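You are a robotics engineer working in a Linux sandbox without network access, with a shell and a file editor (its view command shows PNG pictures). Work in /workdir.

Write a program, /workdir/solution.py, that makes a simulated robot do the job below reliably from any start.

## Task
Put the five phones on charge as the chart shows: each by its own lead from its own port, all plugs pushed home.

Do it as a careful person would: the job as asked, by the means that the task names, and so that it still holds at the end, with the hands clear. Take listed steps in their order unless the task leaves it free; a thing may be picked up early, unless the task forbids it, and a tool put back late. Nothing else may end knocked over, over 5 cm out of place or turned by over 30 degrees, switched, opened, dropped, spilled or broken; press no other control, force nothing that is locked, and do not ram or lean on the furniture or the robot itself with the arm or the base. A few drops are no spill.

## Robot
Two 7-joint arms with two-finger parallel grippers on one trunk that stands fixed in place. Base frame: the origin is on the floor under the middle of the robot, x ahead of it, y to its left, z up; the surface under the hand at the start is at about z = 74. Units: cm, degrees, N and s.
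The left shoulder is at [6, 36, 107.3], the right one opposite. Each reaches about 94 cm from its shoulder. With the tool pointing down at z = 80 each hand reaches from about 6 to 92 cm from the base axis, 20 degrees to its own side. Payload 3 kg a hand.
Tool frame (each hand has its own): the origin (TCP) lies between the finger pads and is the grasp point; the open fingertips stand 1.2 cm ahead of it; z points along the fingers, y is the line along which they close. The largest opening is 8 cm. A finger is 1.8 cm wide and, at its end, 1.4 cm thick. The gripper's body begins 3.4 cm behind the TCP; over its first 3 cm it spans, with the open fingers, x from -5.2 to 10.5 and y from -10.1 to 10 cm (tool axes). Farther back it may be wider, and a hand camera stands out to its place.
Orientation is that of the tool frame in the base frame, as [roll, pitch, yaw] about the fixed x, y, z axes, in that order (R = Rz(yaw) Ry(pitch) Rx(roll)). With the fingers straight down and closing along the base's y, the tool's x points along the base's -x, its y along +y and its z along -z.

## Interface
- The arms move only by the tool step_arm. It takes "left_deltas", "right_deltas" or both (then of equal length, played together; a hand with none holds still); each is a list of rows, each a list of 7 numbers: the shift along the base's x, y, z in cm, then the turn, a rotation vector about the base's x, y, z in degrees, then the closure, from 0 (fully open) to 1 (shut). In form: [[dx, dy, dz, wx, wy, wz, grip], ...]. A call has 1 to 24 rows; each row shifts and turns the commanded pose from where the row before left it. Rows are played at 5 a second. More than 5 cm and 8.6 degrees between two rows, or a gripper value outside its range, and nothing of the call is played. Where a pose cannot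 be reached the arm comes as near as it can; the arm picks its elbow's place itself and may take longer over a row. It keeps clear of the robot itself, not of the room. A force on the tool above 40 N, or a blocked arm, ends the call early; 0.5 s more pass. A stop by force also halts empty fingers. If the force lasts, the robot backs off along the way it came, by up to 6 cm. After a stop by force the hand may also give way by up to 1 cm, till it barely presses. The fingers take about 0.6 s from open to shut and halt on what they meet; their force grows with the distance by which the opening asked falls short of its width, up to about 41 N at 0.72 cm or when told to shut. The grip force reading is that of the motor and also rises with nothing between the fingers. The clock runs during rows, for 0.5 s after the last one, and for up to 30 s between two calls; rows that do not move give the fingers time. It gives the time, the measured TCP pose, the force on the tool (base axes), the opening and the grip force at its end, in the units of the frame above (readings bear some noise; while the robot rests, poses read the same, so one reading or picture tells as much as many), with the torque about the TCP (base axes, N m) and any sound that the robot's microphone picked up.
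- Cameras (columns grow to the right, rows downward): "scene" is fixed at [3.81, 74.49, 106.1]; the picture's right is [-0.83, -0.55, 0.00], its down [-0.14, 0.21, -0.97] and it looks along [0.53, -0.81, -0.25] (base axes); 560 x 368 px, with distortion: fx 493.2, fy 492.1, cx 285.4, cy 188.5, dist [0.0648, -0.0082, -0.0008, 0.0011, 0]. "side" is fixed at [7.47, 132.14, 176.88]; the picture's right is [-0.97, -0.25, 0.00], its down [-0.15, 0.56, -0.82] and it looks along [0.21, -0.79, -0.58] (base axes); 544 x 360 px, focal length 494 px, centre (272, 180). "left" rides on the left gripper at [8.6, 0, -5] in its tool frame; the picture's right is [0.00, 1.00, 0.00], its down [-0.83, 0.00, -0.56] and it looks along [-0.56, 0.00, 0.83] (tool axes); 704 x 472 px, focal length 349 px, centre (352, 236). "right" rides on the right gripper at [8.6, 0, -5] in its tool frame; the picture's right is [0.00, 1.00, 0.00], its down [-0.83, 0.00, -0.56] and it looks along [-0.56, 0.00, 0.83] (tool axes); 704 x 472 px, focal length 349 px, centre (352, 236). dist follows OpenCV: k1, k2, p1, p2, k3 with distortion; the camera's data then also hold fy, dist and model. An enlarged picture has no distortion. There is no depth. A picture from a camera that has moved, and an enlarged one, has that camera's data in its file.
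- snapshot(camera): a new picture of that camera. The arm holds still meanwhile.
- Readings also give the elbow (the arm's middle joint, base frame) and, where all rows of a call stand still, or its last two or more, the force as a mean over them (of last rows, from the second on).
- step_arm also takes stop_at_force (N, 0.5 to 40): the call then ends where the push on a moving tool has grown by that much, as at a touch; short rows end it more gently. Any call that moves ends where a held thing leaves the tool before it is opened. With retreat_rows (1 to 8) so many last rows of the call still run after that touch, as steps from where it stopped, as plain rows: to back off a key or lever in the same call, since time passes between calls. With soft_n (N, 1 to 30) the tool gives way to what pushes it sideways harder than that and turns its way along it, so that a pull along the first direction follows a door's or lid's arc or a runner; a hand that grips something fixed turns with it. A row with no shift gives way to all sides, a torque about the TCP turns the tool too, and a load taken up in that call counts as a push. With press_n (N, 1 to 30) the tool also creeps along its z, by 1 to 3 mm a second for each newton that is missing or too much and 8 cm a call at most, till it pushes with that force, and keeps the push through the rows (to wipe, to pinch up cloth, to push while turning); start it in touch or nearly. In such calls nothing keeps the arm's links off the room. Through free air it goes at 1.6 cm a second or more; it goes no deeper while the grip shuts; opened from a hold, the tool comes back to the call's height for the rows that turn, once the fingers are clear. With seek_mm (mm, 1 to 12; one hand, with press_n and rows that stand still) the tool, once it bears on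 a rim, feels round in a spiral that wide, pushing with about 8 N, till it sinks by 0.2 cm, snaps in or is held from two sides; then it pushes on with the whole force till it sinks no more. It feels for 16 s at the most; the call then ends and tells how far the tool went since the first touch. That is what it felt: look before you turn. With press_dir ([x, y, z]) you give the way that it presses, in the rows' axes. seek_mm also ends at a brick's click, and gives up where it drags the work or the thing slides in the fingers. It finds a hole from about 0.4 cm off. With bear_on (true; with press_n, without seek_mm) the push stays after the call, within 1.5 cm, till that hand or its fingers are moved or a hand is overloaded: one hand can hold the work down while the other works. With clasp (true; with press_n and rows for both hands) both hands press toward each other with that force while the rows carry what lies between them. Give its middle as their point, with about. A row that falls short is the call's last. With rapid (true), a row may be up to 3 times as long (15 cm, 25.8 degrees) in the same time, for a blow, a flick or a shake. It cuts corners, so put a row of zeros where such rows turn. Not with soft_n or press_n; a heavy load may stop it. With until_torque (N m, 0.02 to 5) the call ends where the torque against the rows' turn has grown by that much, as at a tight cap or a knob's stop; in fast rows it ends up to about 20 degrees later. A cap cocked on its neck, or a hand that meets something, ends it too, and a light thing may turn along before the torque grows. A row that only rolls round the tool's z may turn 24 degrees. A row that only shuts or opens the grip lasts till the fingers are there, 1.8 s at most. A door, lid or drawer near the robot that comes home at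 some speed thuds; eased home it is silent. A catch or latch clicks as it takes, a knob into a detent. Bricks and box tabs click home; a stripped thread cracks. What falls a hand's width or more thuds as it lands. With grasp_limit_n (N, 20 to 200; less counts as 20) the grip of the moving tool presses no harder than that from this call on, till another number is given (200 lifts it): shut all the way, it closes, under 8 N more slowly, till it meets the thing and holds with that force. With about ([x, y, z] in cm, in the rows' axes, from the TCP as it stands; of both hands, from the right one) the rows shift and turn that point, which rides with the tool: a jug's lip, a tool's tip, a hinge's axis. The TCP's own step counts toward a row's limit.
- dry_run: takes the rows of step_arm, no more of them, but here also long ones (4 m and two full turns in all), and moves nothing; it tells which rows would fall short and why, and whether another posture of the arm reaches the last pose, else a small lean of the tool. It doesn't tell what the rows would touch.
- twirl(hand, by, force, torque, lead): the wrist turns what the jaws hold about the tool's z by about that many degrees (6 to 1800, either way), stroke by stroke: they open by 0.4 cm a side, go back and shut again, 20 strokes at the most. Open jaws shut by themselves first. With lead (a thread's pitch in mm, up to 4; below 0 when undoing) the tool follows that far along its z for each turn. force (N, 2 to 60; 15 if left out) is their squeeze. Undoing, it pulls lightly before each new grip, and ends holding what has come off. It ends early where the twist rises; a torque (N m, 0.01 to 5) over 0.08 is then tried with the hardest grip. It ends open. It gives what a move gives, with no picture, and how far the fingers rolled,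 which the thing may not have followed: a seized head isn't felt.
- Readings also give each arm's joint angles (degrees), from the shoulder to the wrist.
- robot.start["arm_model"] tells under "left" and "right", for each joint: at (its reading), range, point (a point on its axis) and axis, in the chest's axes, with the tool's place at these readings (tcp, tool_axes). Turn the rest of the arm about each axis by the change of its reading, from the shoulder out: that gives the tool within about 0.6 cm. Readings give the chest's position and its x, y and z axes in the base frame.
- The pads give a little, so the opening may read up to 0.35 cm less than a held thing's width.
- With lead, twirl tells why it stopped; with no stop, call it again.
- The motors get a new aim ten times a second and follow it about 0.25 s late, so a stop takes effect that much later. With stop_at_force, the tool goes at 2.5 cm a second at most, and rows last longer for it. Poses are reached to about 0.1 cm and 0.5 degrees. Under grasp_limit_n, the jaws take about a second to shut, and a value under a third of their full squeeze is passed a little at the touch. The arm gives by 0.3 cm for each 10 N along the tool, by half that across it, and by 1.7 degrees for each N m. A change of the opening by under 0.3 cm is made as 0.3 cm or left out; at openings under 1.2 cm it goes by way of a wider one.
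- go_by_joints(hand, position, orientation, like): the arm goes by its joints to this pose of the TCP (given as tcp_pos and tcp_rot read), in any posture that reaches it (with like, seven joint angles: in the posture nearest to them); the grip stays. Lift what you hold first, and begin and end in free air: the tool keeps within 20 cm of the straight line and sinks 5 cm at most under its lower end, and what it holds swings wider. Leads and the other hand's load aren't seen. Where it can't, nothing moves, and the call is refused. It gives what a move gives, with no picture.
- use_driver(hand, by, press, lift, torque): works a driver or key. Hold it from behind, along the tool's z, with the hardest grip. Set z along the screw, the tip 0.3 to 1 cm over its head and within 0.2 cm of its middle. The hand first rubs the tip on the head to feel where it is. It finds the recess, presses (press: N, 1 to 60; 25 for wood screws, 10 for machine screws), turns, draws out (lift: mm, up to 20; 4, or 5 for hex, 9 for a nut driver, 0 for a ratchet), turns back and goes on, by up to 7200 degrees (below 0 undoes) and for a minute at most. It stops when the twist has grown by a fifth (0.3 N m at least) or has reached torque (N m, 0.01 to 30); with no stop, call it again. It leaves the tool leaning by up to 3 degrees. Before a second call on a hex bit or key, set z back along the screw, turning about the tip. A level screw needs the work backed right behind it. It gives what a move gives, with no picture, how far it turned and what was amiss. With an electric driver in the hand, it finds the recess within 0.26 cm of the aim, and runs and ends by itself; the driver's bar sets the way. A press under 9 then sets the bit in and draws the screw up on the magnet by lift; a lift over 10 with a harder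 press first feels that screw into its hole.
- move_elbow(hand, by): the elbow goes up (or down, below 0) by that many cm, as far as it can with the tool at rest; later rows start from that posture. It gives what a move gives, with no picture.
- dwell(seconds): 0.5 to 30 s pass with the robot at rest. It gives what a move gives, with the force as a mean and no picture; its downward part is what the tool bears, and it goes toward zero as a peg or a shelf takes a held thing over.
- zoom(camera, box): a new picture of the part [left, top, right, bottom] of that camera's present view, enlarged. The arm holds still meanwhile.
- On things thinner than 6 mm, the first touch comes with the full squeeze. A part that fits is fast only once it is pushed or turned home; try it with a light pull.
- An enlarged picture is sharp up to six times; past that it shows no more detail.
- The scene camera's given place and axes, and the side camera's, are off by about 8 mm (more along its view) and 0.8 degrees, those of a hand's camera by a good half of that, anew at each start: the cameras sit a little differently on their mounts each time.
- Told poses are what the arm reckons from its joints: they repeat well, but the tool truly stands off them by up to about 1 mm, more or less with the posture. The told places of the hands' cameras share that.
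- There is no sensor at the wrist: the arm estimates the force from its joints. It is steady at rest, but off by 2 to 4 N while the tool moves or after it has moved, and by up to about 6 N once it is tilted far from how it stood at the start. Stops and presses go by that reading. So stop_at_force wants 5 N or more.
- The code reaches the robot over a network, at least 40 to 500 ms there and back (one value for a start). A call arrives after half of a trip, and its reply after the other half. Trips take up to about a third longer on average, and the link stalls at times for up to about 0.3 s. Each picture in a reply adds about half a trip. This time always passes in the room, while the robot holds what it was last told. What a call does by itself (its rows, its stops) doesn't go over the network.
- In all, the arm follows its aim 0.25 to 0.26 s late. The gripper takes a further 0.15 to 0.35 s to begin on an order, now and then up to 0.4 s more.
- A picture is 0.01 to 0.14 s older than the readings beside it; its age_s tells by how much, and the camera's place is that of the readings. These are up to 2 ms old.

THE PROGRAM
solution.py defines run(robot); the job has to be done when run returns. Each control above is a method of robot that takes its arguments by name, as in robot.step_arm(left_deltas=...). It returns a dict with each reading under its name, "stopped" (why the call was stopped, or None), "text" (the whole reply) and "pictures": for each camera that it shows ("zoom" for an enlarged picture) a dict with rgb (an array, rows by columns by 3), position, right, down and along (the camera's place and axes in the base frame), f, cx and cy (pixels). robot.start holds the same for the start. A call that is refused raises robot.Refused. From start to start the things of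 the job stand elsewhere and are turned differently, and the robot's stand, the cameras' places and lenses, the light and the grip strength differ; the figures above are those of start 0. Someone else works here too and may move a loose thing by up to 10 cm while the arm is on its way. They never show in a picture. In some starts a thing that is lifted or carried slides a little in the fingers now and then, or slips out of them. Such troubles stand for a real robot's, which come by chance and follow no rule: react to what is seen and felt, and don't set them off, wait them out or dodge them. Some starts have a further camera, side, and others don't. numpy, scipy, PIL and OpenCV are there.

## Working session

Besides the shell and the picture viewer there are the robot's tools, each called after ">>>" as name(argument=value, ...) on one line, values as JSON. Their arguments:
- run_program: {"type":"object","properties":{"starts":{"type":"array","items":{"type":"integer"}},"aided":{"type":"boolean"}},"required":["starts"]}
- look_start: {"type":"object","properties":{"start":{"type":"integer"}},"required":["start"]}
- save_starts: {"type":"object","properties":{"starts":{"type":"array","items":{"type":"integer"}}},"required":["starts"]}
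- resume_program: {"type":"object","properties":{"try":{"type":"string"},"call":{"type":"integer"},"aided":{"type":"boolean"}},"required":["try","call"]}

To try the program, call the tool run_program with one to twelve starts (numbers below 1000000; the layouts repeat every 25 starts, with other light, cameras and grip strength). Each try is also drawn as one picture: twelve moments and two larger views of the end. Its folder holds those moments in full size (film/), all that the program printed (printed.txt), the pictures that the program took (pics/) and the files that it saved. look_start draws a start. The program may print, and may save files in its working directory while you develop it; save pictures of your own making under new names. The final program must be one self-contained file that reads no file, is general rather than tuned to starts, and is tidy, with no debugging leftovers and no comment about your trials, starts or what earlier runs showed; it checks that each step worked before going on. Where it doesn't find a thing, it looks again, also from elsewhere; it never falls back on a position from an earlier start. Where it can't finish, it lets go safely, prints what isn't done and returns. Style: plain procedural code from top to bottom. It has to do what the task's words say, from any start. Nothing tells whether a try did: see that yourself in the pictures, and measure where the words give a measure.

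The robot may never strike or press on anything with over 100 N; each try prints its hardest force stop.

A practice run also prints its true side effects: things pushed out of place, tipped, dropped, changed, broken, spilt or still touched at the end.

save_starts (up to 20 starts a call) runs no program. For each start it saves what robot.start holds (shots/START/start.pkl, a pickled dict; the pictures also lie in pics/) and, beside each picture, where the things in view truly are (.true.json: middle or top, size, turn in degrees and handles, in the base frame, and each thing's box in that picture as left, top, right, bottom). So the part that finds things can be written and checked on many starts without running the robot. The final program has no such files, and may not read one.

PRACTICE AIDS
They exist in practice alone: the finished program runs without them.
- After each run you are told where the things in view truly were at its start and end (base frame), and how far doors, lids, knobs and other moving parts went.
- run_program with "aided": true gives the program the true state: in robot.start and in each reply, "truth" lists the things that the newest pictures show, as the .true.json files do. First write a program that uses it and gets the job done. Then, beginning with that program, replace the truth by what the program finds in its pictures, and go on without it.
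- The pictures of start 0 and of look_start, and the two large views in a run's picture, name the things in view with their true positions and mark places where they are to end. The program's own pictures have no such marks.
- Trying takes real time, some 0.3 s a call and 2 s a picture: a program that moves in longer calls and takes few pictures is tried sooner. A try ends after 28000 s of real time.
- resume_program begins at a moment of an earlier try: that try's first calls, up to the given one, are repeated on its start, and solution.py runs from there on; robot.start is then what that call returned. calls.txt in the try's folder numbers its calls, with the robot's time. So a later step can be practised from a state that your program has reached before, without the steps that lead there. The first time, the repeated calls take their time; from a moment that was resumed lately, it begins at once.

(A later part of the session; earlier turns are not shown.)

View /workdir/view/a.png

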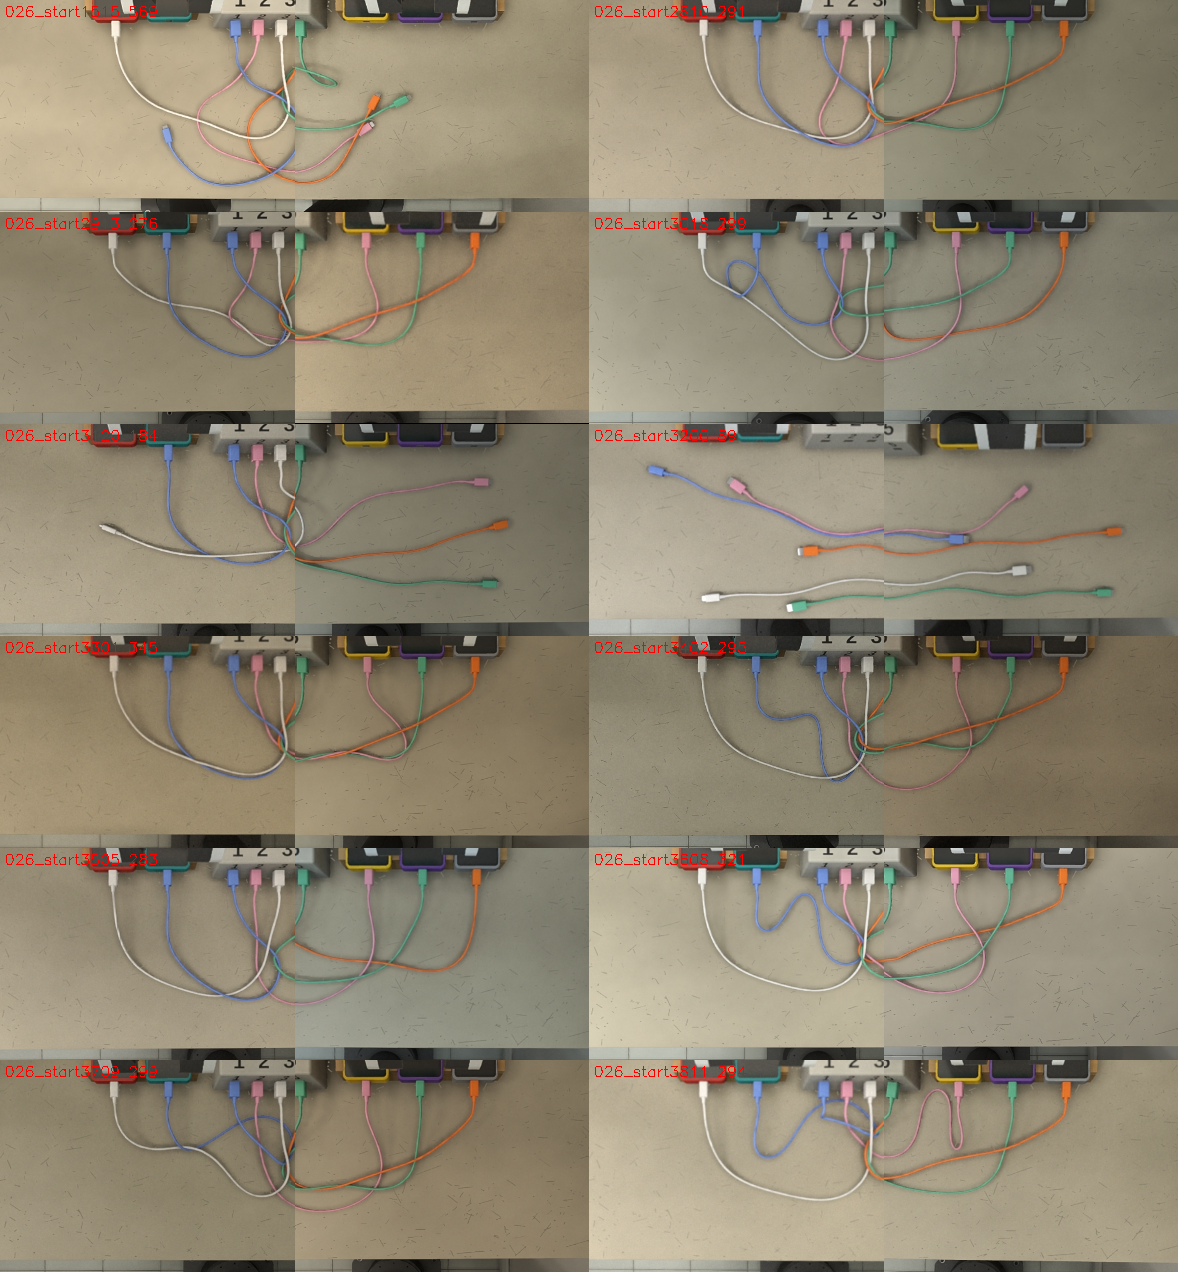

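```bash
cd /workdir; grep -v -e fit -e socket -e ' aim' runs/026_start1515/log.txt | cut -c1-190 | sed -n 1,150p; python3 ov.py runs/026_start1515 28,41,54,67,85,116,141,188,234,252,270,288 2
```

```text
[24 27] survey None {'left': array([ 0.37, -0.01, -0.94,  0.  ]), 'right': array([-0.44,  0.02, -0.66,  0.01])} [('blue', 'teal'), ('pink', 'yellow'), ('white', 'red'), ('orange', 'grey'), (
[24 27]   front 51.438314876640426 -11.773518486286047 22.600000000000335
[24 27]    {'red': ((51.58), (18.25)), 'teal': ((51.61), (9.73)), 'grey': ((51.44), (-41.8)), 'yellow': ((51.43), (-24.92)), 'purple': ((51.43), (-33.38))} [ 51.42  -0.39  51.42 -14.79]
[28 31] overview seated 0 w(-11,-31,-83,1.6) g(-22,12,98,1.6) b(-2,18,94,1.4) w(-7,21,87,1.2) p(-12,35,90,1.6) p(-8,-17,-78,1.4) g(-15,-40,-81,1.2) o(-5,33,92,1.6) o(-3,-20,-88,1.4) b(1,-34,
[28 31] DRAG blue flat [  0.51 -34.25   0.6 ]
[28 31]    rough ('right', 'hook', array([-1.61,  6.72,  0.  ]), 41.1)
[32 40]    hold ('right', 'hook', array([-1.56,  8.57,  0.  ]), 42.9)
[35 46]    lower [-1.56  8.57  1.3   0.   22.    0.  ] left 0.19
[41 58] overview seated 0 w(-11,-31,-86,1.6) g(-22,12,97,1.6) b(-10,17,66,1.4) w(-10,21,60,1.2) p(-12,34,88,1.6) g(-15,-40,-83,1.2) p(-8,-17,-75,1.4) o(-5,31,71,1.6) o(-3,-17,-66,1.2) b(0,-3
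[41 58] DRAG blue oval [  0.11 -31.67   0.6 ]
[41 58]    rough ('right', 'hook', array([ -3.23, -12.82,   0.  ]), 19.5)
[45 66]    hold ('right', 'hook', array([ -2.48, -14.33,   0.  ]), 17.9)
[48 73]    lower [ -2.48 -14.33   1.3    0.    22.     0.  ] left 0.20
[54 85] overview seated 0 w(-11,-31,-87,1.6) g(-22,12,97,1.6) w(-10,21,62,1.2) b(-9,18,66,1.4) g(-15,-40,-81,1.2) p(-12,34,87,1.6) o(-7,-19,-64,1.4) o(-5,31,71,1.6) p(-9,-17,-75,1.2) b(0,-30
[54 85] DRAG blue flat [  0.02 -30.44   0.6 ]
[54 85]    rough ('right', 'hook', array([ -0.98, -25.46,   0.  ]), 5.7)
[58 94]    hold ('right', 'hook', array([ -0.81, -25.9 ,   0.  ]), 5.2)
[61 100]    lower [ -0.81 -25.9    1.3    0.    22.     0.  ] left 0.20
[62 100]       SHORT right hand out of reach, approached as far as the arm can: row 14 (row 14: joint 6 at its end (1 is at the shoulder); short by 0.6 cm and 0.0 degrees)
[67 111] overview seated 0 b(-6,-32,-81,1.8) w(-11,-31,-88,1.6) g(-22,12,97,1.6) w(-10,21,62,1.2) b(-9,19,64,1.4) g(-15,-40,-81,1.2) o(-8,-19,-75,1.2) p(-12,34,88,1.6) o(-5,31,71,1.6) p(-9,-
[67 111] DRAG blue oval [-9.13 18.61  0.6 ]
[67 111]    rough ('left', 'pinch', array([-11.11,  16.22,  67.33]), 3.0)
[71 120]    hold ('left', 'pinch', array([-11.27,  16.17,  64.93]), 3.1)
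[75 125]    lower [-11.27  16.17   1.05  64.93   0.     0.  ] left 0.21
[77 128]    width 0.57
[77 128]    place [-18.34  17.     0.6 ]
[85 144] overview seated 0 b(-5,-31,-78,1.8) w(-10,-31,-75,1.6) p(-12,34,83,1.6) b(-19,18,75,1.4) o(-9,26,41,1.6) g(-15,-40,-81,1.2) w(-20,20,82,1.2) o(-8,-19,-69,1.2) p(-10,-17,-75,1.2) g(-
[85 144] TURN ('green', 'flat') right try 1 True
[93 158]    lower [-22.41  12.09   1.3   97.     0.     0.  ] left 0.55
[98 164] overview seated 0 b(-5,-31,-79,1.8) w(-10,-31,-77,1.6) g(-22,12,97,1.6) p(-12,34,83,1.6) g(-15,-40,-81,1.2) o(-9,26,41,1.6) b(-19,18,78,1.4) w(-20,20,90,1.2) o(-8,-19,-67,1.2) p(-10
[98 164] DRAG green flat [-22.49  12.04   0.6 ]
[98 164]    rough ('right', 'pinch', array([-21.2 ,  -0.42,  86.53]), 12.5)
[102 172]    hold ('right', 'pinch', array([-21.25,  -0.07, -89.97]), 12.2)
[106 180]       STOPPED stopped in row 5 (right hand): the force on the tool passed its limit at 40 N (the reading ['drag_cable', 'lower'] [0.6, 0.2, -0.3] [-0.1, 0.1, -0.6]
[106 182]    lower [-21.25  -0.07   1.05 -89.97   0.     0.  ] left 0.19
[108 184]    width 0.32
[108 184]    place [-12.34  16.5    0.6 ]
[116 203] overview seated 0 b(-5,-31,-80,1.8) w(-10,-31,-76,1.6) g(-16,12,153,1.6) p(-12,34,83,1.6) b(-19,19,86,1.4) o(-9,26,41,1.6) w(-20,20,90,1.2) g(-15,-33,-100,1.2) o(-8,-19,-67,1.2) p(
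[116 203] TURN ('green', 'flat') right try 3 True
[124 218]    lower [-16.22  12.25   1.3  156.     0.     0.  ] left 0.28
[125 220]    width 1.51
[126 220]    held (array([ 0.34, -0.02, -0.81, -6.5 ]), 0.0) 33.0
[133 235]    push 20 False [ 0.35 -0.02  0.04] 1.51
[134 238]    push 30 True [ 1.16 -0.01 -0.12] 1.51
[141 248] overview seated 1 b(-5,-31,-80,1.8) w(-10,-31,-78,1.6) b(-19,19,85,1.4) g(-15,-33,-90,1.2) w(-20,20,90,1.2) o(-8,-19,-67,1.2) o(-9,26,40,1.6) p(-12,34,81,1.6) p(-10,-17,-72,1.2) | 
[141 248] TURN ('orange', 'flat') left try 1 True
[148 261]    lower [-9.44 26.35  1.3  40.    0.    0.  ] left -0.06
[149 262]    width 1.51
[150 262]    held (array([ 0.33,  0.02, -0.82, -2.  ]), -0.29) 33.3
[157 277]    push 20 True [ 1.12 -0.   -0.03] 1.51
[164 284] overview seated 2 b(-5,-31,-80,1.8) w(-10,-31,-77,1.6) b(-20,18,82,1.4) p(-12,34,80,1.6) g(-18,-37,-100,1.4) w(-21,20,92,1.2) p(-10,-17,-72,1.4) o(-8,-19,-59,1.2) | oO1.4
[164 284] TURN ('pink', 'flat') left try 1 True
[172 298]    lower [-12.06  33.79   1.3   80.     0.     0.  ] left 0.00
[173 300]    width 1.49
[174 300]    held (array([ 0.27,  0.01, -0.92,  0.  ]), -0.22) 33.1
[181 314]    push 20 True [ 1.06 -0.04  0.06] 1.49
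[188 321] overview seated 3 b(-5,-31,-81,1.8) w(-10,-31,-77,1.6) b(-20,18,81,1.4) g(-18,-37,-101,1.4) w(-21,20,92,1.2) p(-10,-18,-74,1.4) o(-8,-19,-59,1.2) | oO1.4
[188 321] TURN ('blue', 'flat') right try 3 True
[195 335]    lower [ -5.42 -30.84   1.3  -80.     0.     0.  ] left -0.03
[196 336]    width 1.51
[197 336]    held (array([ 0.1 , -0.02, -0.77,  0.  ]), -0.13) 33.5
[204 351]    push 20 True [0.88 0.03 0.03] 1.51
[211 359] overview seated 4 w(-10,-31,-77,1.6) b(-19,20,75,1.4) o(-8,-20,-64,1.4) w(-21,20,93,1.2) p(-10,-18,-73,1.4) g(-20,-17,-90,1.0) | bO1.3 gO1.5
[211 359] TURN ('white', 'flat') right try 1 True
[218 372]    lower [-10.35 -30.99   1.3  -77.     0.     0.  ] left 0.00
[219 374]    width 1.51
[220 374]    held (array([ 0.05, -0.03, -0.8 ,  0.  ]), -0.13) 33.3
[227 389]    push 20 True [ 1.07 -0.01 -0.02] 1.49
[234 396] overview seated 5 b(-20,20,63,1.4) o(-8,-20,-64,1.4) w(-22,21,93,1.2) p(-10,-18,-71,1.4) g(-23,-16,-103,1.0) | gO1.5
[234 396] DRAG blue oval [-19.51  20.48   0.6 ]
[234 396]    rough ('left', 'pinch', array([-21.73,  16.62,  57.75]), 4.5)
[238 404]    hold ('left', 'pinch', array([-21.8 ,  16.59,  56.04]), 4.5)
[242 409]    lower [-21.8   16.59   1.05  56.04   0.     0.  ] left 0.22
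[244 411]    width 0.35
[244 411]    place [-17.84  18.     0.6 ]
[252 425] overview seated 5 b(-17,17,44,1.4) o(-8,-20,-63,1.4) p(-10,-18,-71,1.4) w(-18,18,62,1.2) g(-23,-16,-102,1.0) | bO1.6 gO1.5
[252 425] DRAG blue oval [-16.87  17.2    0.6 ]
[252 425]    rough ('left', 'pinch', array([-20.95,  13.06,  45.78]), 5.8)
[256 433]    hold ('left', 'pinch', array([-21.23,  12.95,  46.68]), 6.1)
[260 439]    lower [-21.23  12.95   1.05  46.68   0.     0.  ] left 0.21
[262 441]    width 0.32
[262 441]    place [-23.34  18.     0.6 ]
[270 454] overview seated 5 b(-21,18,42,1.4) o(-8,-20,-64,1.4) w(-23,19,64,1.2) p(-10,-18,-71,1.4) g(-23,-16,-102,1.2) | gO1.5
[270 454] DRAG blue oval [-21.42  18.03   0.6 ]
[270 454]    rough ('left', 'pinch', array([-24.87,  14.59,  49.94]), 4.9)
[274 462]    hold ('left', 'pinch', array([-23.92,  16.2 ,  46.99]), 3.1)
[278 468]    lower [-23.92  16.2    1.05  46.99   0.     0.  ] left 0.19
[280 475]    width 0.62
[280 475]    place [-17.34  18.5    0.6 ]
[288 489] overview seated 5 o(-8,-20,-64,1.4) b(-17,18,31,1.4) w(-18,19,49,1.2) p(-10,-18,-69,1.2) g(-23,-16,-100,1.0) | gO1.5
[288 489] DRAG blue oval [-16.72  18.07   0.6 ]
[288 489]    rough ('left', 'pinch', array([-20.15,  16.06,  43.24]), 3.9)
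[292 496]    hold ('left', 'pinch', array([-19.88,  16.56,  42.51]), 3.4)
[296 502]    lower [-19.88  16.56   1.05  42.51   0.     0.  ] left 0.19
[298 505]    width 0.57
[298 505]    place [-23.34  19.     0.6 ]
[299 505]       touch stopped in row 1 (left hand): the force 
[305 513] overview seated 5 o(-8,-20,-64,1.4) b(-17,18,27,1.4) w(-19,19,50,1.2) p(-10,-18,-69,1.2) g(-23,-16,-99,1.0) | gO1.5
[305 513] DRAG blue oval [-16.62  17.77   0.6 ]
[305 513]    rough ('right', 'pinch', array([-24.65,   8.78,  80.7 ]), 12.1)
[309 520]    hold ('right', 'pinch', array([-24.74,   8.81,  81.45]), 12.1)
[313 526]    lower [-24.74   8.81   1.05  81.45   0.     0.  ] left 0.18
[315 528]    width 0.32
[315 528]    place [-23.84  18.5    0.6 ]
[322 539] overview seated 5 b(-17,19,20,1.4) o(-8,-20,-64,1.4) w(-19,20,49,1.2) p(-10,-18,-69,1.2) g(-23,-16,-101,1.0) | gO1.5
[322 539] DRAG white oval [-18.84  19.77   0.6 ]
[322 539]    rough ('left', 'pinch', array([-20.73,  17.26,  49.1 ]), 3.1)
[326 547]    hold ('left', 'pinch', array([-20.78,  17.38,  48.7 ]), 3.1)
[330 552]    lower [-20.78  17.38   1.05  48.7    0.     0.  ] left 0.20
[332 554]    width 0.27
[332 554]    place [-20.34  23.     0.6 ]
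[340 568] overview seated 5 b(-20,23,49,1.4) o(-8,-20,-62,1.4) w(-21,24,59,1.2) p(-10,-18,-70,1.4) g(-23,-16,-100,1.0) | gO1.5
[340 568] DRAG blue oval [-19.97  22.7    0.6 ]
[340 568]    rough ('left', 'pinch', array([-22.85,  19.36,  59.5 ]), 4.4)
[344 575]    hold ('left', 'pinch', array([-22.26,  20.63,  57.69]), 3.0)
[348 581]    lower [-22.26  20.63   1.05  57.69   0.     0.  ] left 0.19
[350 584]    width 0.57
[350 584]    place [-20.34  18.5    0.6 ]
[358 597] overview seated 5 o(-8,-20,-63,1.4) b(-20,18,38,1.4) w(-22,20,52,1.2) p(-10,-18,-69,1.2) g(-23,-16,-100,1.0) | gO1.5
[358 597] DRAG white oval [-21.95  19.87   0.6 ]
[358 597]    rough ('left', 'pinch', array([-24.87,  14.66,  51.66]), 5.9)
[362 605]    hold ('left', 'pinch', array([-24.57,  15.21,  50.43]), 5.3)
[366 611]    lower [-24.57  15.21   1.05  50.43   0.     0.  ] left 0.19
[368 614]    width 0.57
[368 614]    place [-21.84  23.     0.6 ]
[376 629] overview seated 5 b(-20,23,38,1.4) o(-8,-20,-63,1.4) w(-22,24,53,1.2) p(-10,-18,-70,1.4) g(-23,-16,-99,1.0) | gO1.5
[376 629] DRAG blue oval [-20.41  22.51   0.6 ]
[376 629]    rough ('left', 'pinch', array([-23.71,  19.58,  54.61]), 4.4)
[380 637]    hold ('left', 'pinch', array([-23.95,  19.61,  54.96]), 4.5)
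[384 643]    lower [-23.95  19.61   1.05  54.96   0.     0.  ] left 0.18
[386 646]    width 0.57
[386 646]    place [-20.84  17.5    0.6 ]
[393 659] overview seated 5 b(-21,17,32,1.4) o(-8,-20,-63,1.4) w(-22,18,53,1.2) p(-10,-18,-69,1.2) g(-23,-16,-97,1.0) | gO1.5
[393 659] DRAG white oval [-22.23  18.13   0.6 ]
[393 659]    rough ('left', 'pinch', array([-24.97,  14.05,  49.45]), 4.9)
[397 666]    hold ('left', 'pinch', array([-25.21,  13.9 ,  48.22]), 5.2)
[401 672]    lower [-25.21  13.9    1.05  48.22   0.     0.  ] left 0.19
[403 675]    width 0.57
[403 675]    place [-22.34  23.5    0.6 ]
[411 690] overview seated 5 o(-8,-20,-63,1.4) b(-21,23,29,1.4) w(-22,24,54,1.2) p(-10,-18,-70,1.4) g(-23,-16,-98,1.0) | gO1.5
[411 690] DRAG blue oval [-20.98  22.93   0.6 ]
[411 690]    rough ('right', 'pinch', array([-26.94,  14.66,  85.21]), 10.2)
[415 698]    hold ('right', 'pinch', array([-21.98,  22.37,   4.76]), 1.2)
[419 704]    lower [-21.98  22.37   1.05   4.76   0.     0.  ] left 0.99
[425 711] overview seated 5 o(-8,-20,-63,1.4) b(-21,23,29,1.4) w(-23,24,55,1.2) p(-10,-18,-70,1.4) g(-23,-16,-98,1.0) | gO1.5
[425 711] DRAG blue oval [-20.98  22.93   0.6 ]
[425 711]    rough ('right', 'pinch', array([-26.95,  14.66,  85.49]), 10.2)
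[429 719]    hold ('right', 'pinch', array([-22.04,  22.36,   5.64]), 1.3)
[433 726]    lower [-22.04  22.36   1.05   5.64   0.     0.  ] left 0.97
[439 732] overview seated 5 o(-8,-20,-62,1.4) b(-21,23,31,1.4) w(-22,24,53,1.2) p(-10,-18,-68,1.2) g(-24,-16,-99,1.0) | gO1.5
```

View /workdir/view/a.png

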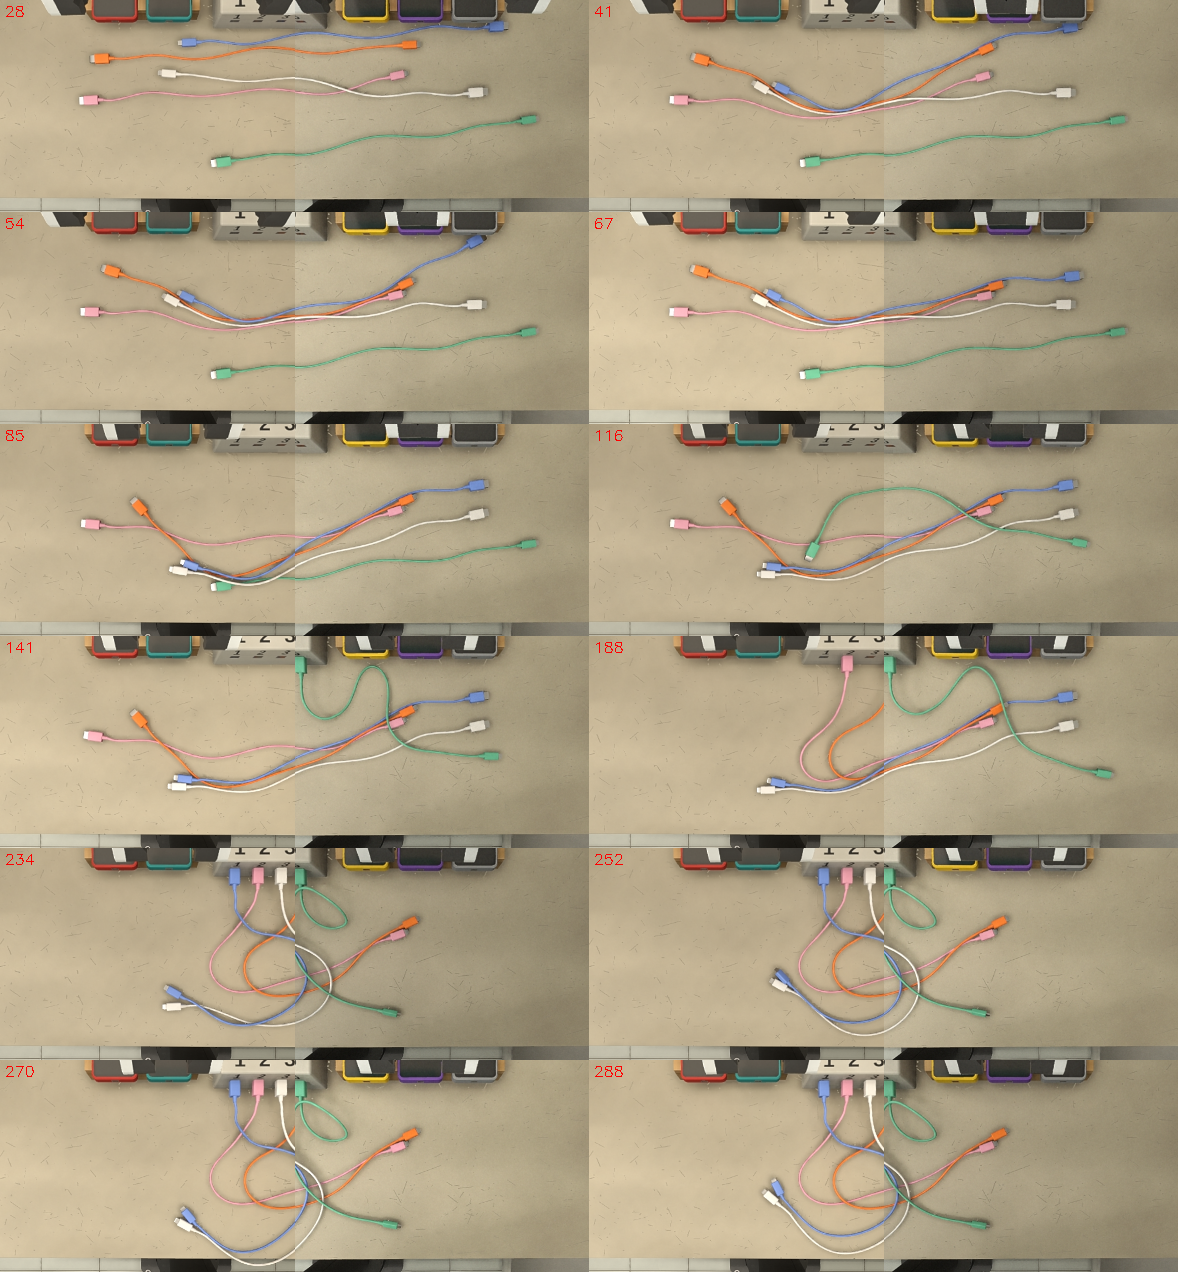

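```bash
cd /workdir; cut -c1-220 runs/026_start3200/log.txt; head -3 runs/026_start3811/log.txt | cut -c1-200; sed -n 1,40p runs/026_start3200/calls.txt | cut -c1-120;  python3 ov.py runs/026_start3200 36,49,63,76,89 2; cp view/a.png view/b.png; python3 pk.py view/a.png 3 0.6 runs/026_start3200/p0[0-3]*.pkl
```

```text
[32 38] survey None {'left': array([ 0.11, -0.21, -0.68,  0.  ]), 'right': array([0., 0., 0., 0.])} [('blue', 'teal'), ('pink', 'yellow'), ('white', 'red'), ('orange', 'grey'), ('green', 'purple')]
[32 38]   front 55.86709090909121 -6.165466333165034 27.80000000000041
[32 38]    {'red': ((56.43), (23.24)), 'teal': ((56.69), (14.9)), 'yellow': ((55.65), (-20.5)), 'purple': ((55.72), (-28.05)), 'grey': ((55.87), (-35.57))} [ 55.5   -1.64  56.   -16.03]
[36 42] overview seated 0 b(-6,-13,-90,1.6) p(-1,26,87,1.8) w(-20,-23,-83,1.4) g(-26,14,101,1.6) o(-17,12,93,1.6) b(-3,40,90,1.4) g(-24,-37,-90,1.4) w(-25,30,97,1.2) o(-13,-39,-87,1.2) p(-1,-26,-90,1.4) | 
[36 42] DRAG pink flat [-0.81 26.15  0.6 ]
[36 42]    rough ('left', 'hook', array([-0.01, 22.49,  0.  ]), 3.7)
[40 51]    hold ('left', 'hook', array([-0.08, 22.75,  0.  ]), 3.4)
[43 58]    lower [-0.08 22.75  1.3   0.   22.    0.  ] left 0.14
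[44 58]       touch stopped in row 10 (left hand): the force
[49 66] overview seated 0 p(-4,26,90,1.6) b(-6,-13,-90,1.6) w(-20,-23,-84,1.4) g(-26,14,100,1.6) o(-17,12,94,1.6) b(-2,40,79,1.4) g(-24,-37,-90,1.4) w(-24,30,96,1.2) o(-13,-39,-84,1.2) p(-1,-26,-90,1.4) | 
[49 66] DRAG blue flat [ -5.82 -12.55   0.6 ]
[49 66]    rough ('right', 'hook', array([-4.14, -8.83,  0.  ]), 3.7)
[53 77]    hold ('right', 'hook', array([-3.23, -8.45,  0.  ]), 4.2)
[57 83]    lower [-3.23 -8.45  1.3   0.   22.    0.  ] left 0.18
[63 96] overview seated 0 p(-4,26,90,1.8) b(-13,-13,-87,1.6) w(-20,-23,-83,1.4) g(-26,14,100,1.6) o(-17,12,94,1.6) b(-3,39,81,1.4) g(-24,-37,-90,1.4) w(-25,30,97,1.2) o(-13,-39,-86,1.2) p(-1,-26,-90,1.4) | 
[63 96] DRAG pink oval [ -0.82 -25.75   0.6 ]
[63 96]    rough ('left', 'hook', array([-1.49,  8.99,  0.  ]), 34.8)
[67 106]    hold ('left', 'hook', array([-1.6 ,  9.46,  0.  ]), 35.3)
[70 114]    lower [-1.6   9.46  1.3   0.   22.    0.  ] left 0.09
[76 125] overview seated 0 p(-6,24,50,1.8) b(-13,-12,-90,1.6) g(-26,14,100,1.6) w(-20,-23,-83,1.4) o(-17,12,94,1.6) b(-3,38,77,1.4) g(-24,-37,-90,1.4) w(-24,29,96,1.2) o(-13,-39,-86,1.2) p(-1,-23,-75,1.4) | 
[76 125] DRAG pink oval [ -1.1  -23.46   0.6 ]
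[76 125]    rough ('right', 'hook', array([ -1.38, -17.68,   0.  ]), 6.1)
[80 135]    hold ('right', 'hook', array([ -1.78, -14.8 ,   0.  ]), 9.0)
[83 142]    lower [ -1.78 -14.8    1.3    0.    22.     0.  ] left 0.20
[89 157] overview seated 0 b(-15,-12,-90,1.6) p(-6,25,51,1.8) w(-20,-23,-83,1.4) g(-26,14,100,1.6) o(-17,12,94,1.6) b(-3,38,77,1.4) p(-7,-23,-51,1.4) g(-24,-37,-90,1.2) w(-24,30,96,1.2) o(-13,-39,-86,1.2) | 
[89 157] TURN ('green', 'flat') right try 1 True
[97 173]    lower [-26.1   14.08   1.3  100.     0.     0.  ] left 0.30
[98 175]    width 1.5
[99 175]    fit [ 0.83  0.19 -2.29  0.    0.  ] [(([ 0.33,  0.1 , -0.98]), 0)]
[99 175]    held None 30.2
[34 43] survey None {'left': array([ 0.16,  0.01,  0.48, -0.01]), 'right': array([-0.29, -0.33, -0.18,  0.  ])} [('blue', 'teal'), ('pink', 'yellow'), ('white', 'red'), ('orange', 'grey'), ('green', '
[34 43]   front 66.41435873650714 3.196901262907682 37.30000000000055
[34 43]    {'red': ((66.45), (33.25)), 'yellow': ((66.41), (-10.02)), 'purple': ((66.33), (-18.41)), 'grey': ((66.13), (-26.86)), 'teal': ((66.45), (24.85))} [66.33 14.68 66.33  0.28]
1 1.3 s go_by_joints
2 2.6 s go_by_joints
3 2.9 s snapshot
4 3.4 s snapshot
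5 6.2 s go_by_joints
6 6.6 s zoom
7 7.0 s zoom
8 8.5 s go_by_joints
9 8.8 s zoom
10 9.2 s zoom
11 10.8 s go_by_joints
12 11.1 s zoom
13 11.5 s zoom
14 13.0 s go_by_joints
15 13.3 s zoom
16 13.7 s zoom
17 15.3 s go_by_joints
18 16.6 s go_by_joints
19 16.8 s snapshot
20 17.3 s snapshot
21 21.4 s go_by_joints
22 24.5 s go_by_joints
23 24.9 s snapshot
24 25.3 s snapshot
25 27.2 s step_arm
26 31.6 s go_by_joints
27 33.9 s go_by_joints
28 34.2 s snapshot
29 35.6 s go_by_joints
30 35.9 s snapshot
31 37.9 s go_by_joints
32 38.1 s snapshot
33 40.6 s go_by_joints
34 42.4 s go_by_joints
35 42.6 s snapshot
36 43.1 s snapshot
37 48.0 s go_by_joints
38 49.9 s go_by_joints
39 51.3 s step_arm
40 51.6 s snapshot
```

View /workdir/view/b.png

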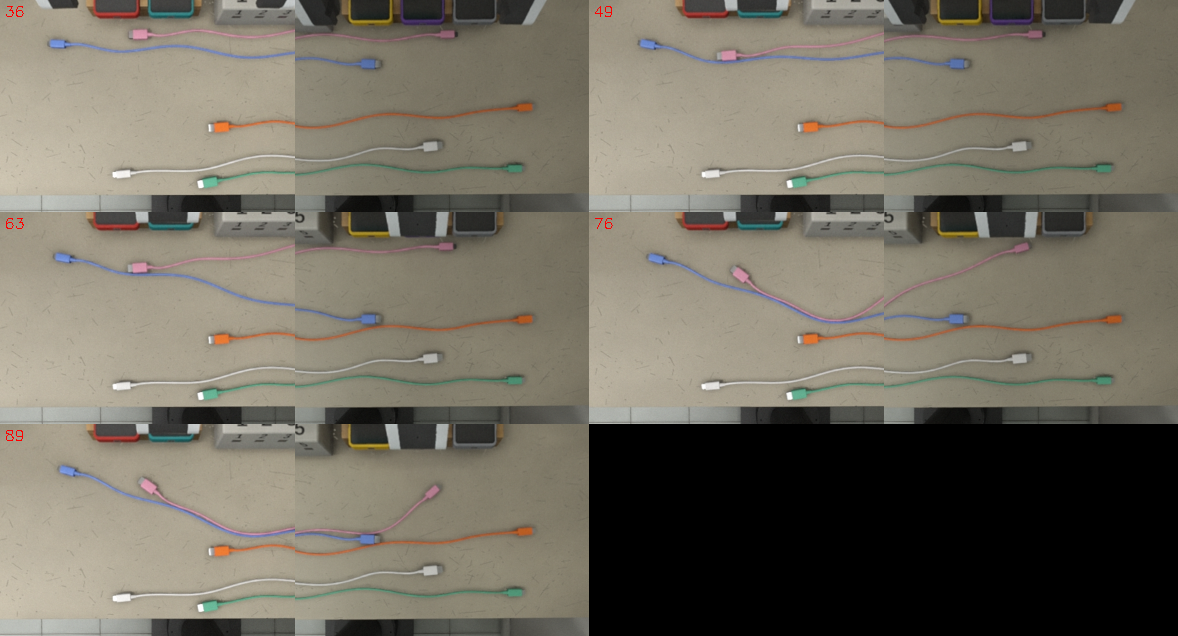

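```bash
cd /workdir; ls runs/026_start3200/pics | head -30; cat > t4.py <<'E'
import glob,json,sys,cv2,numpy as np
exec(''.join(open(f).read() for f in sorted(glob.glob('src/*.py'))))
from mont import mont
np.set_printoptions(precision=3,suppress=True)
def load(f):
    d=json.load(open(f[:-4]+'.json')); d['rgb']=cv2.imread(f)[:,:,::-1]; return d
fs=sorted(glob.glob(sys.argv[1]+'/pics/*zoom*.png'))[:int(sys.argv[2])]
print(json.load(open(fs[0][:-4]+'.json')))
for a,b in zip(fs[::2],fs[1::2]):
    A,B=load(a),load(b); x,y=pad_corner(A,1),pad_corner(B,-1); print(a,x,y,mount_error(A,B), x and y and PAD_DEPTH-8/(y[0]-x[0]))
cv2.imwrite('view/a.png',mont([cv2.imread(f) for f in fs],4,0.45))
E
python3 t4.py runs/026_start3200 8; grep -h survey runs/0[12]*/log.txt | grep -o "array([^)]*)" | sort -u | tr -d 'array([])' | awk -F, '{print $3}' | sort -n | tr '\n' ' '
```

```text
000_left.json
000_left.png
000_right.json
000_right.png
000_scene.json
000_scene.png
000_side.json
000_side.png
003_left.json
003_left.png
004_right.json
004_right.png
007_zoom.json
007_zoom.png
008_zoom.json
008_zoom.png
010_zoom.json
010_zoom.png
011_zoom.json
011_zoom.png
013_zoom.json
013_zoom.png
014_zoom.json
014_zoom.png
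017_zoom.json
017_zoom.png
018_zoom.json
018_zoom.png
022_left.json
022_left.png
{'position': [36.15, 15.58, 102.02], 'right': [-0.0019, 1.0, 0.0021], 'down': [1.0, 0.0019, 0.0034], 'along': [0.0034, 0.0021, -1.0], 'f': 1348.7, 'cx': 920.6, 'cy': -321.0, 'age_s': 0.116}
runs/026_start3200/pics/007_zoom.png (np.float64(-0.3808111514792022), np.float64(0.3299473567138726)) (np.float64(0.3601245643953436), np.float64(0.3299473567138726)) [ 0.112 -0.211 -0.677  0.   ] -0.6771580106074282
runs/026_start3200/pics/010_zoom.png (np.float64(-0.32297768221250095), np.float64(0.2672944316749462)) (np.float64(0.37717802328167865), np.float64(0.2624749759027211)) None -1.3060298633908722
runs/026_start3200/pics/013_zoom.png (np.float64(-0.32297768221250095), np.float64(0.2672944316749462)) (np.float64(0.37717802328167865), np.float64(0.2624749759027211)) None -1.3060298633908722
runs/026_start3200/pics/017_zoom.png (np.float64(-0.32297768221250095), np.float64(0.266923704307852)) (np.float64(0.37717802328167865), np.float64(0.2624749759027211)) None -1.3060298633908722
 -1.1   -1.1   -0.94  -0.94  -0.91  -0.91  -0.84  -0.74  -0.68  -0.66  -0.66  -0.66  -0.66  -0.56  -0.55  -0.55  -0.54  -0.53  -0.39  -0.38  -0.33  -0.33  -0.33  -0.24  -0.21  -0.21  -0.21  -0.18  -0.18  -0.09  -0.08  -0.08  -0.08  -0.08  -0.05  -0.01  0.   0.04   0.08   0.09   0.1    0.1    0.15   0.21   0.27   0.31   0.33   0.48   0.51   0.54   0.57   0.61   0.62   0.62  0.65   0.69   0.92   0.96 
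```

View /workdir/view/a.png

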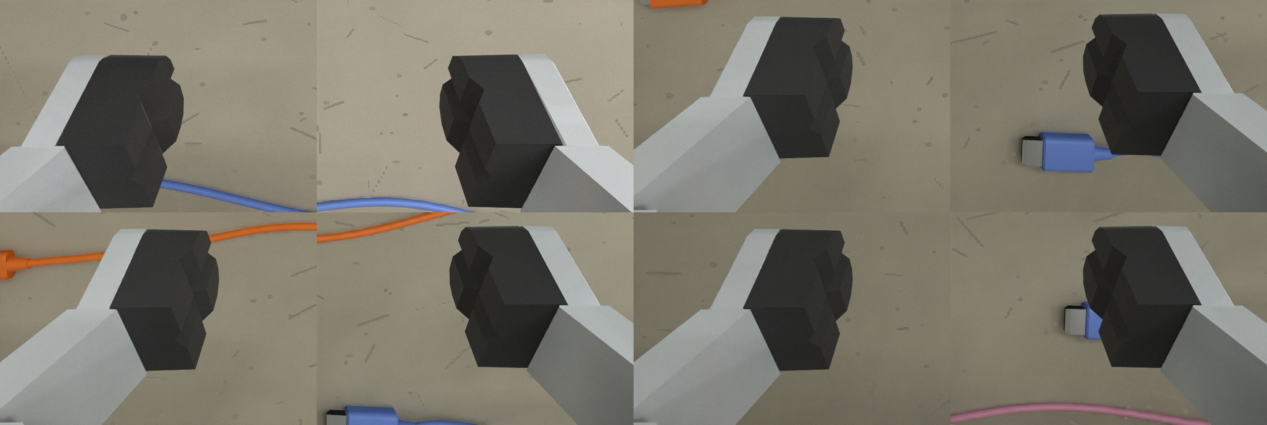

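```bash
cd /workdir; python3 - <<'E'
from ed import sub, subfn
F='src/f_handle.py'; G='src/g_run.py'
sub('src/c_fixed.py','return error if np.abs(error[:3]).max() < 1.3 and abs(error[3]) < 0.03 else None','return error if (np.abs(error) < [1.4, 1.4, 2.6, 0.035]).all() else None')
sub('src/b_motion.py' if 'pad_pictures' in open('src/b_motion.py').read() else 'src/a_head.py','[[cx + middle * f - 0.26 * f, cy + 0.24 * f, cx + middle * f + 0.26 * f, cy + 0.59 * f]','[[cx + middle * f - 0.31 * f, cy + 0.18 * f, cx + middle * f + 0.31 * f, cy + 0.6 * f]')
sub('src/d_leads.py','''    hidden[max(int(pic["cy"] + 0.27 * pic["f"]), 0):] = 1
''','''    fingertip = project(pic, pic["pose"][:3] + hand_turn(*pic["pose"][3:]).apply([0.95, 0, TIP]))
    hidden[max(int(fingertip[1] - 0.05 * pic["f"]), 0):] = 1
''')
subfn(F,'hook_end','''
def hook_way(job, place, near):
    """Points through which a cable is hooked from place: out toward the robot, along itself to its plug at near, and
    so far out there that the gripper's body will clear the charger."""
    along = np.sign(near[1] - place[1]) * max(abs(near[1] - place[1]) - 4.5, 0)
    last = min(place[0] - 5, job.front - (14 if abs(off_charger(job, near)) < 14.5 else 9))
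    return place + np.array([[0, 0, 0], [-4.5, 0, 0], [-4.5, 0.8 * along, 0], [last - place[0], along, 0]])
''')
sub(F,'def cable_options(job, view, lead, place, yaw):','def cable_options(job, view, lead, place, yaw, near):')
sub(F,'+ 7 * (foreign(view, lead, between) > 0.02)','+ 14 * (foreign(view, lead, between) > 0.02)')
sub(F,'''        swept = laid_out(place, 180, np.arange(0, place[0] - hook_end(job, place), 0.2), [-1.0, 1.0])
''','''        way = hook_way(job, place, near)
        swept = np.linspace(way[:-1], way[1:], 60)
''')
sub(F,'''            options += [(detour + cost, place, *rest) for cost, *rest in cable_options(job, view, lead, place, yaw)]''',
'''            options += [(detour + cost, place, *rest)
                        for cost, *rest in cable_options(job, view, lead, place, yaw, near)]''')
sub(F,'''            goal = np.r_[start[0] + hook_end(job, hold.place) - hold.place[0], start[1:]]
            move(job, hand, start, kept_in_reach(hand, goal), pace=0.5, stop_at_force=15)''',
'''            way = [start + np.r_[point - hold.place, 0, 0, 0] for point in hook_way(job, hold.place, near)]
            move(job, hand, *kept_in_reach(hand, way), pace=0.5, stop_at_force=15)''')
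sub(F,'''    hold = close and cable_hold(job, close, end[0], near, [hand])
''','''    if close is None:
        return withdraw(job, hand)
    close.plugs += view.plugs
    hold = cable_hold(job, close, end[0], near, [hand])
''')
sub(F,'''    cost = 0.1 * distance + 0.5 * crossed - np.minimum(room, 3.0) + job.chance.uniform(0, 0.4, room.shape)
    cost += place_cost(job, end, near, points)
    for plug in view.plugs:
        cost += 2 * (plug.lead != end[0]) * (np.linalg.norm(points - plug.place, axis=2) < 5)
''','''    cost = 0.1 * distance + 0.5 * crossed - np.interp(room, (0, 3, 6), (0, 3, 3.7)) + place_cost(job, end, near, points)
    cost += job.chance.uniform(0, 0.4, room.shape)
    for plug in view.plugs:
        cost += 2 * (plug.lead != end[0]) * ramp(np.linalg.norm(points - plug.place, axis=2), 9, 4)
''')
sub(G,'''    end, seat = choose_end(job, view, plugs)
    hands = able_hands(job, view, end, plugs)
''','''    end, seat = choose_end(job, view, plugs)
    if end in plugs and not able_hands(job, view, end, plugs):
        for other, plug in plugs.items():
            if (np.linalg.norm(plug.place - plugs[end].place) < 4.5 and job.tries[other] < 8
                    and able_hands(job, view, other, plugs)):
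                end, seat = other, False
                break
    hands = able_hands(job, view, end, plugs)
''')
E
python3 build.py dev; python3 t2.py runs/026_start1515 28,67,85,234,252,270,322,340 1
```

```text
1497 lines
28 (('blue', 'flat'), False) 0.01
67 (('blue', 'oval'), False) 0.04
   ('blue', 'oval') CLOSE [-9.1 18.6] 64 {'l': None, 'r': None} ('left', 'pinch', array([-11.1,  16.2]), 67, np.float64(2.9)) [-19.8  20.5] 0.19
85 (('green', 'flat'), True) 0.02
   ('green', 'flat')  [-22.4  12.2] 96 {'l': np.False_, 'r': np.True_} ('right', 'pinch', array([-21.2,  -2.2]), -84, np.float64(1.4)) [-12.3  14. ] 0.13
234 (('blue', 'oval'), True) 0.05
   ('blue', 'oval')  [-19.5  20.5] 63 {'l': None, 'r': None} ('right', 'pinch', array([-24.8,   7.1]), -81, np.float64(1.4)) [-12.8  22.5] 0.12
252 (('blue', 'oval'), True) 0.06
   ('blue', 'oval')  [-16.9  17.2] 44 {'l': None, 'r': None} ('left', 'pinch', array([-20.9,  13.1]), 46, np.float64(1.4)) [-14.8  26.5] 0.15
270 (('blue', 'oval'), True) 0.06
   ('blue', 'oval')  [-21.4  18. ] 42 {'l': None, 'r': None} ('left', 'pinch', array([-27.5,   8.8]), -90, np.float64(1.4)) [-14.3  21. ] 0.15
322 (('white', 'oval'), True) 0.06
   ('white', 'oval')  [-18.8  19.8] 49 {'l': None, 'r': None} ('left', 'pinch', array([-20.7,  17.3]), 49, np.float64(1.8)) [-21.3  26.5] 0.09
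340 (('blue', 'oval'), True) 0.06
   ('blue', 'oval')  [-20.   22.7] 49 {'l': None, 'r': None} ('right', 'pinch', array([-24.9,   9.3]), -77, np.float64(1.4)) [-12.3  24. ] 0.12
```

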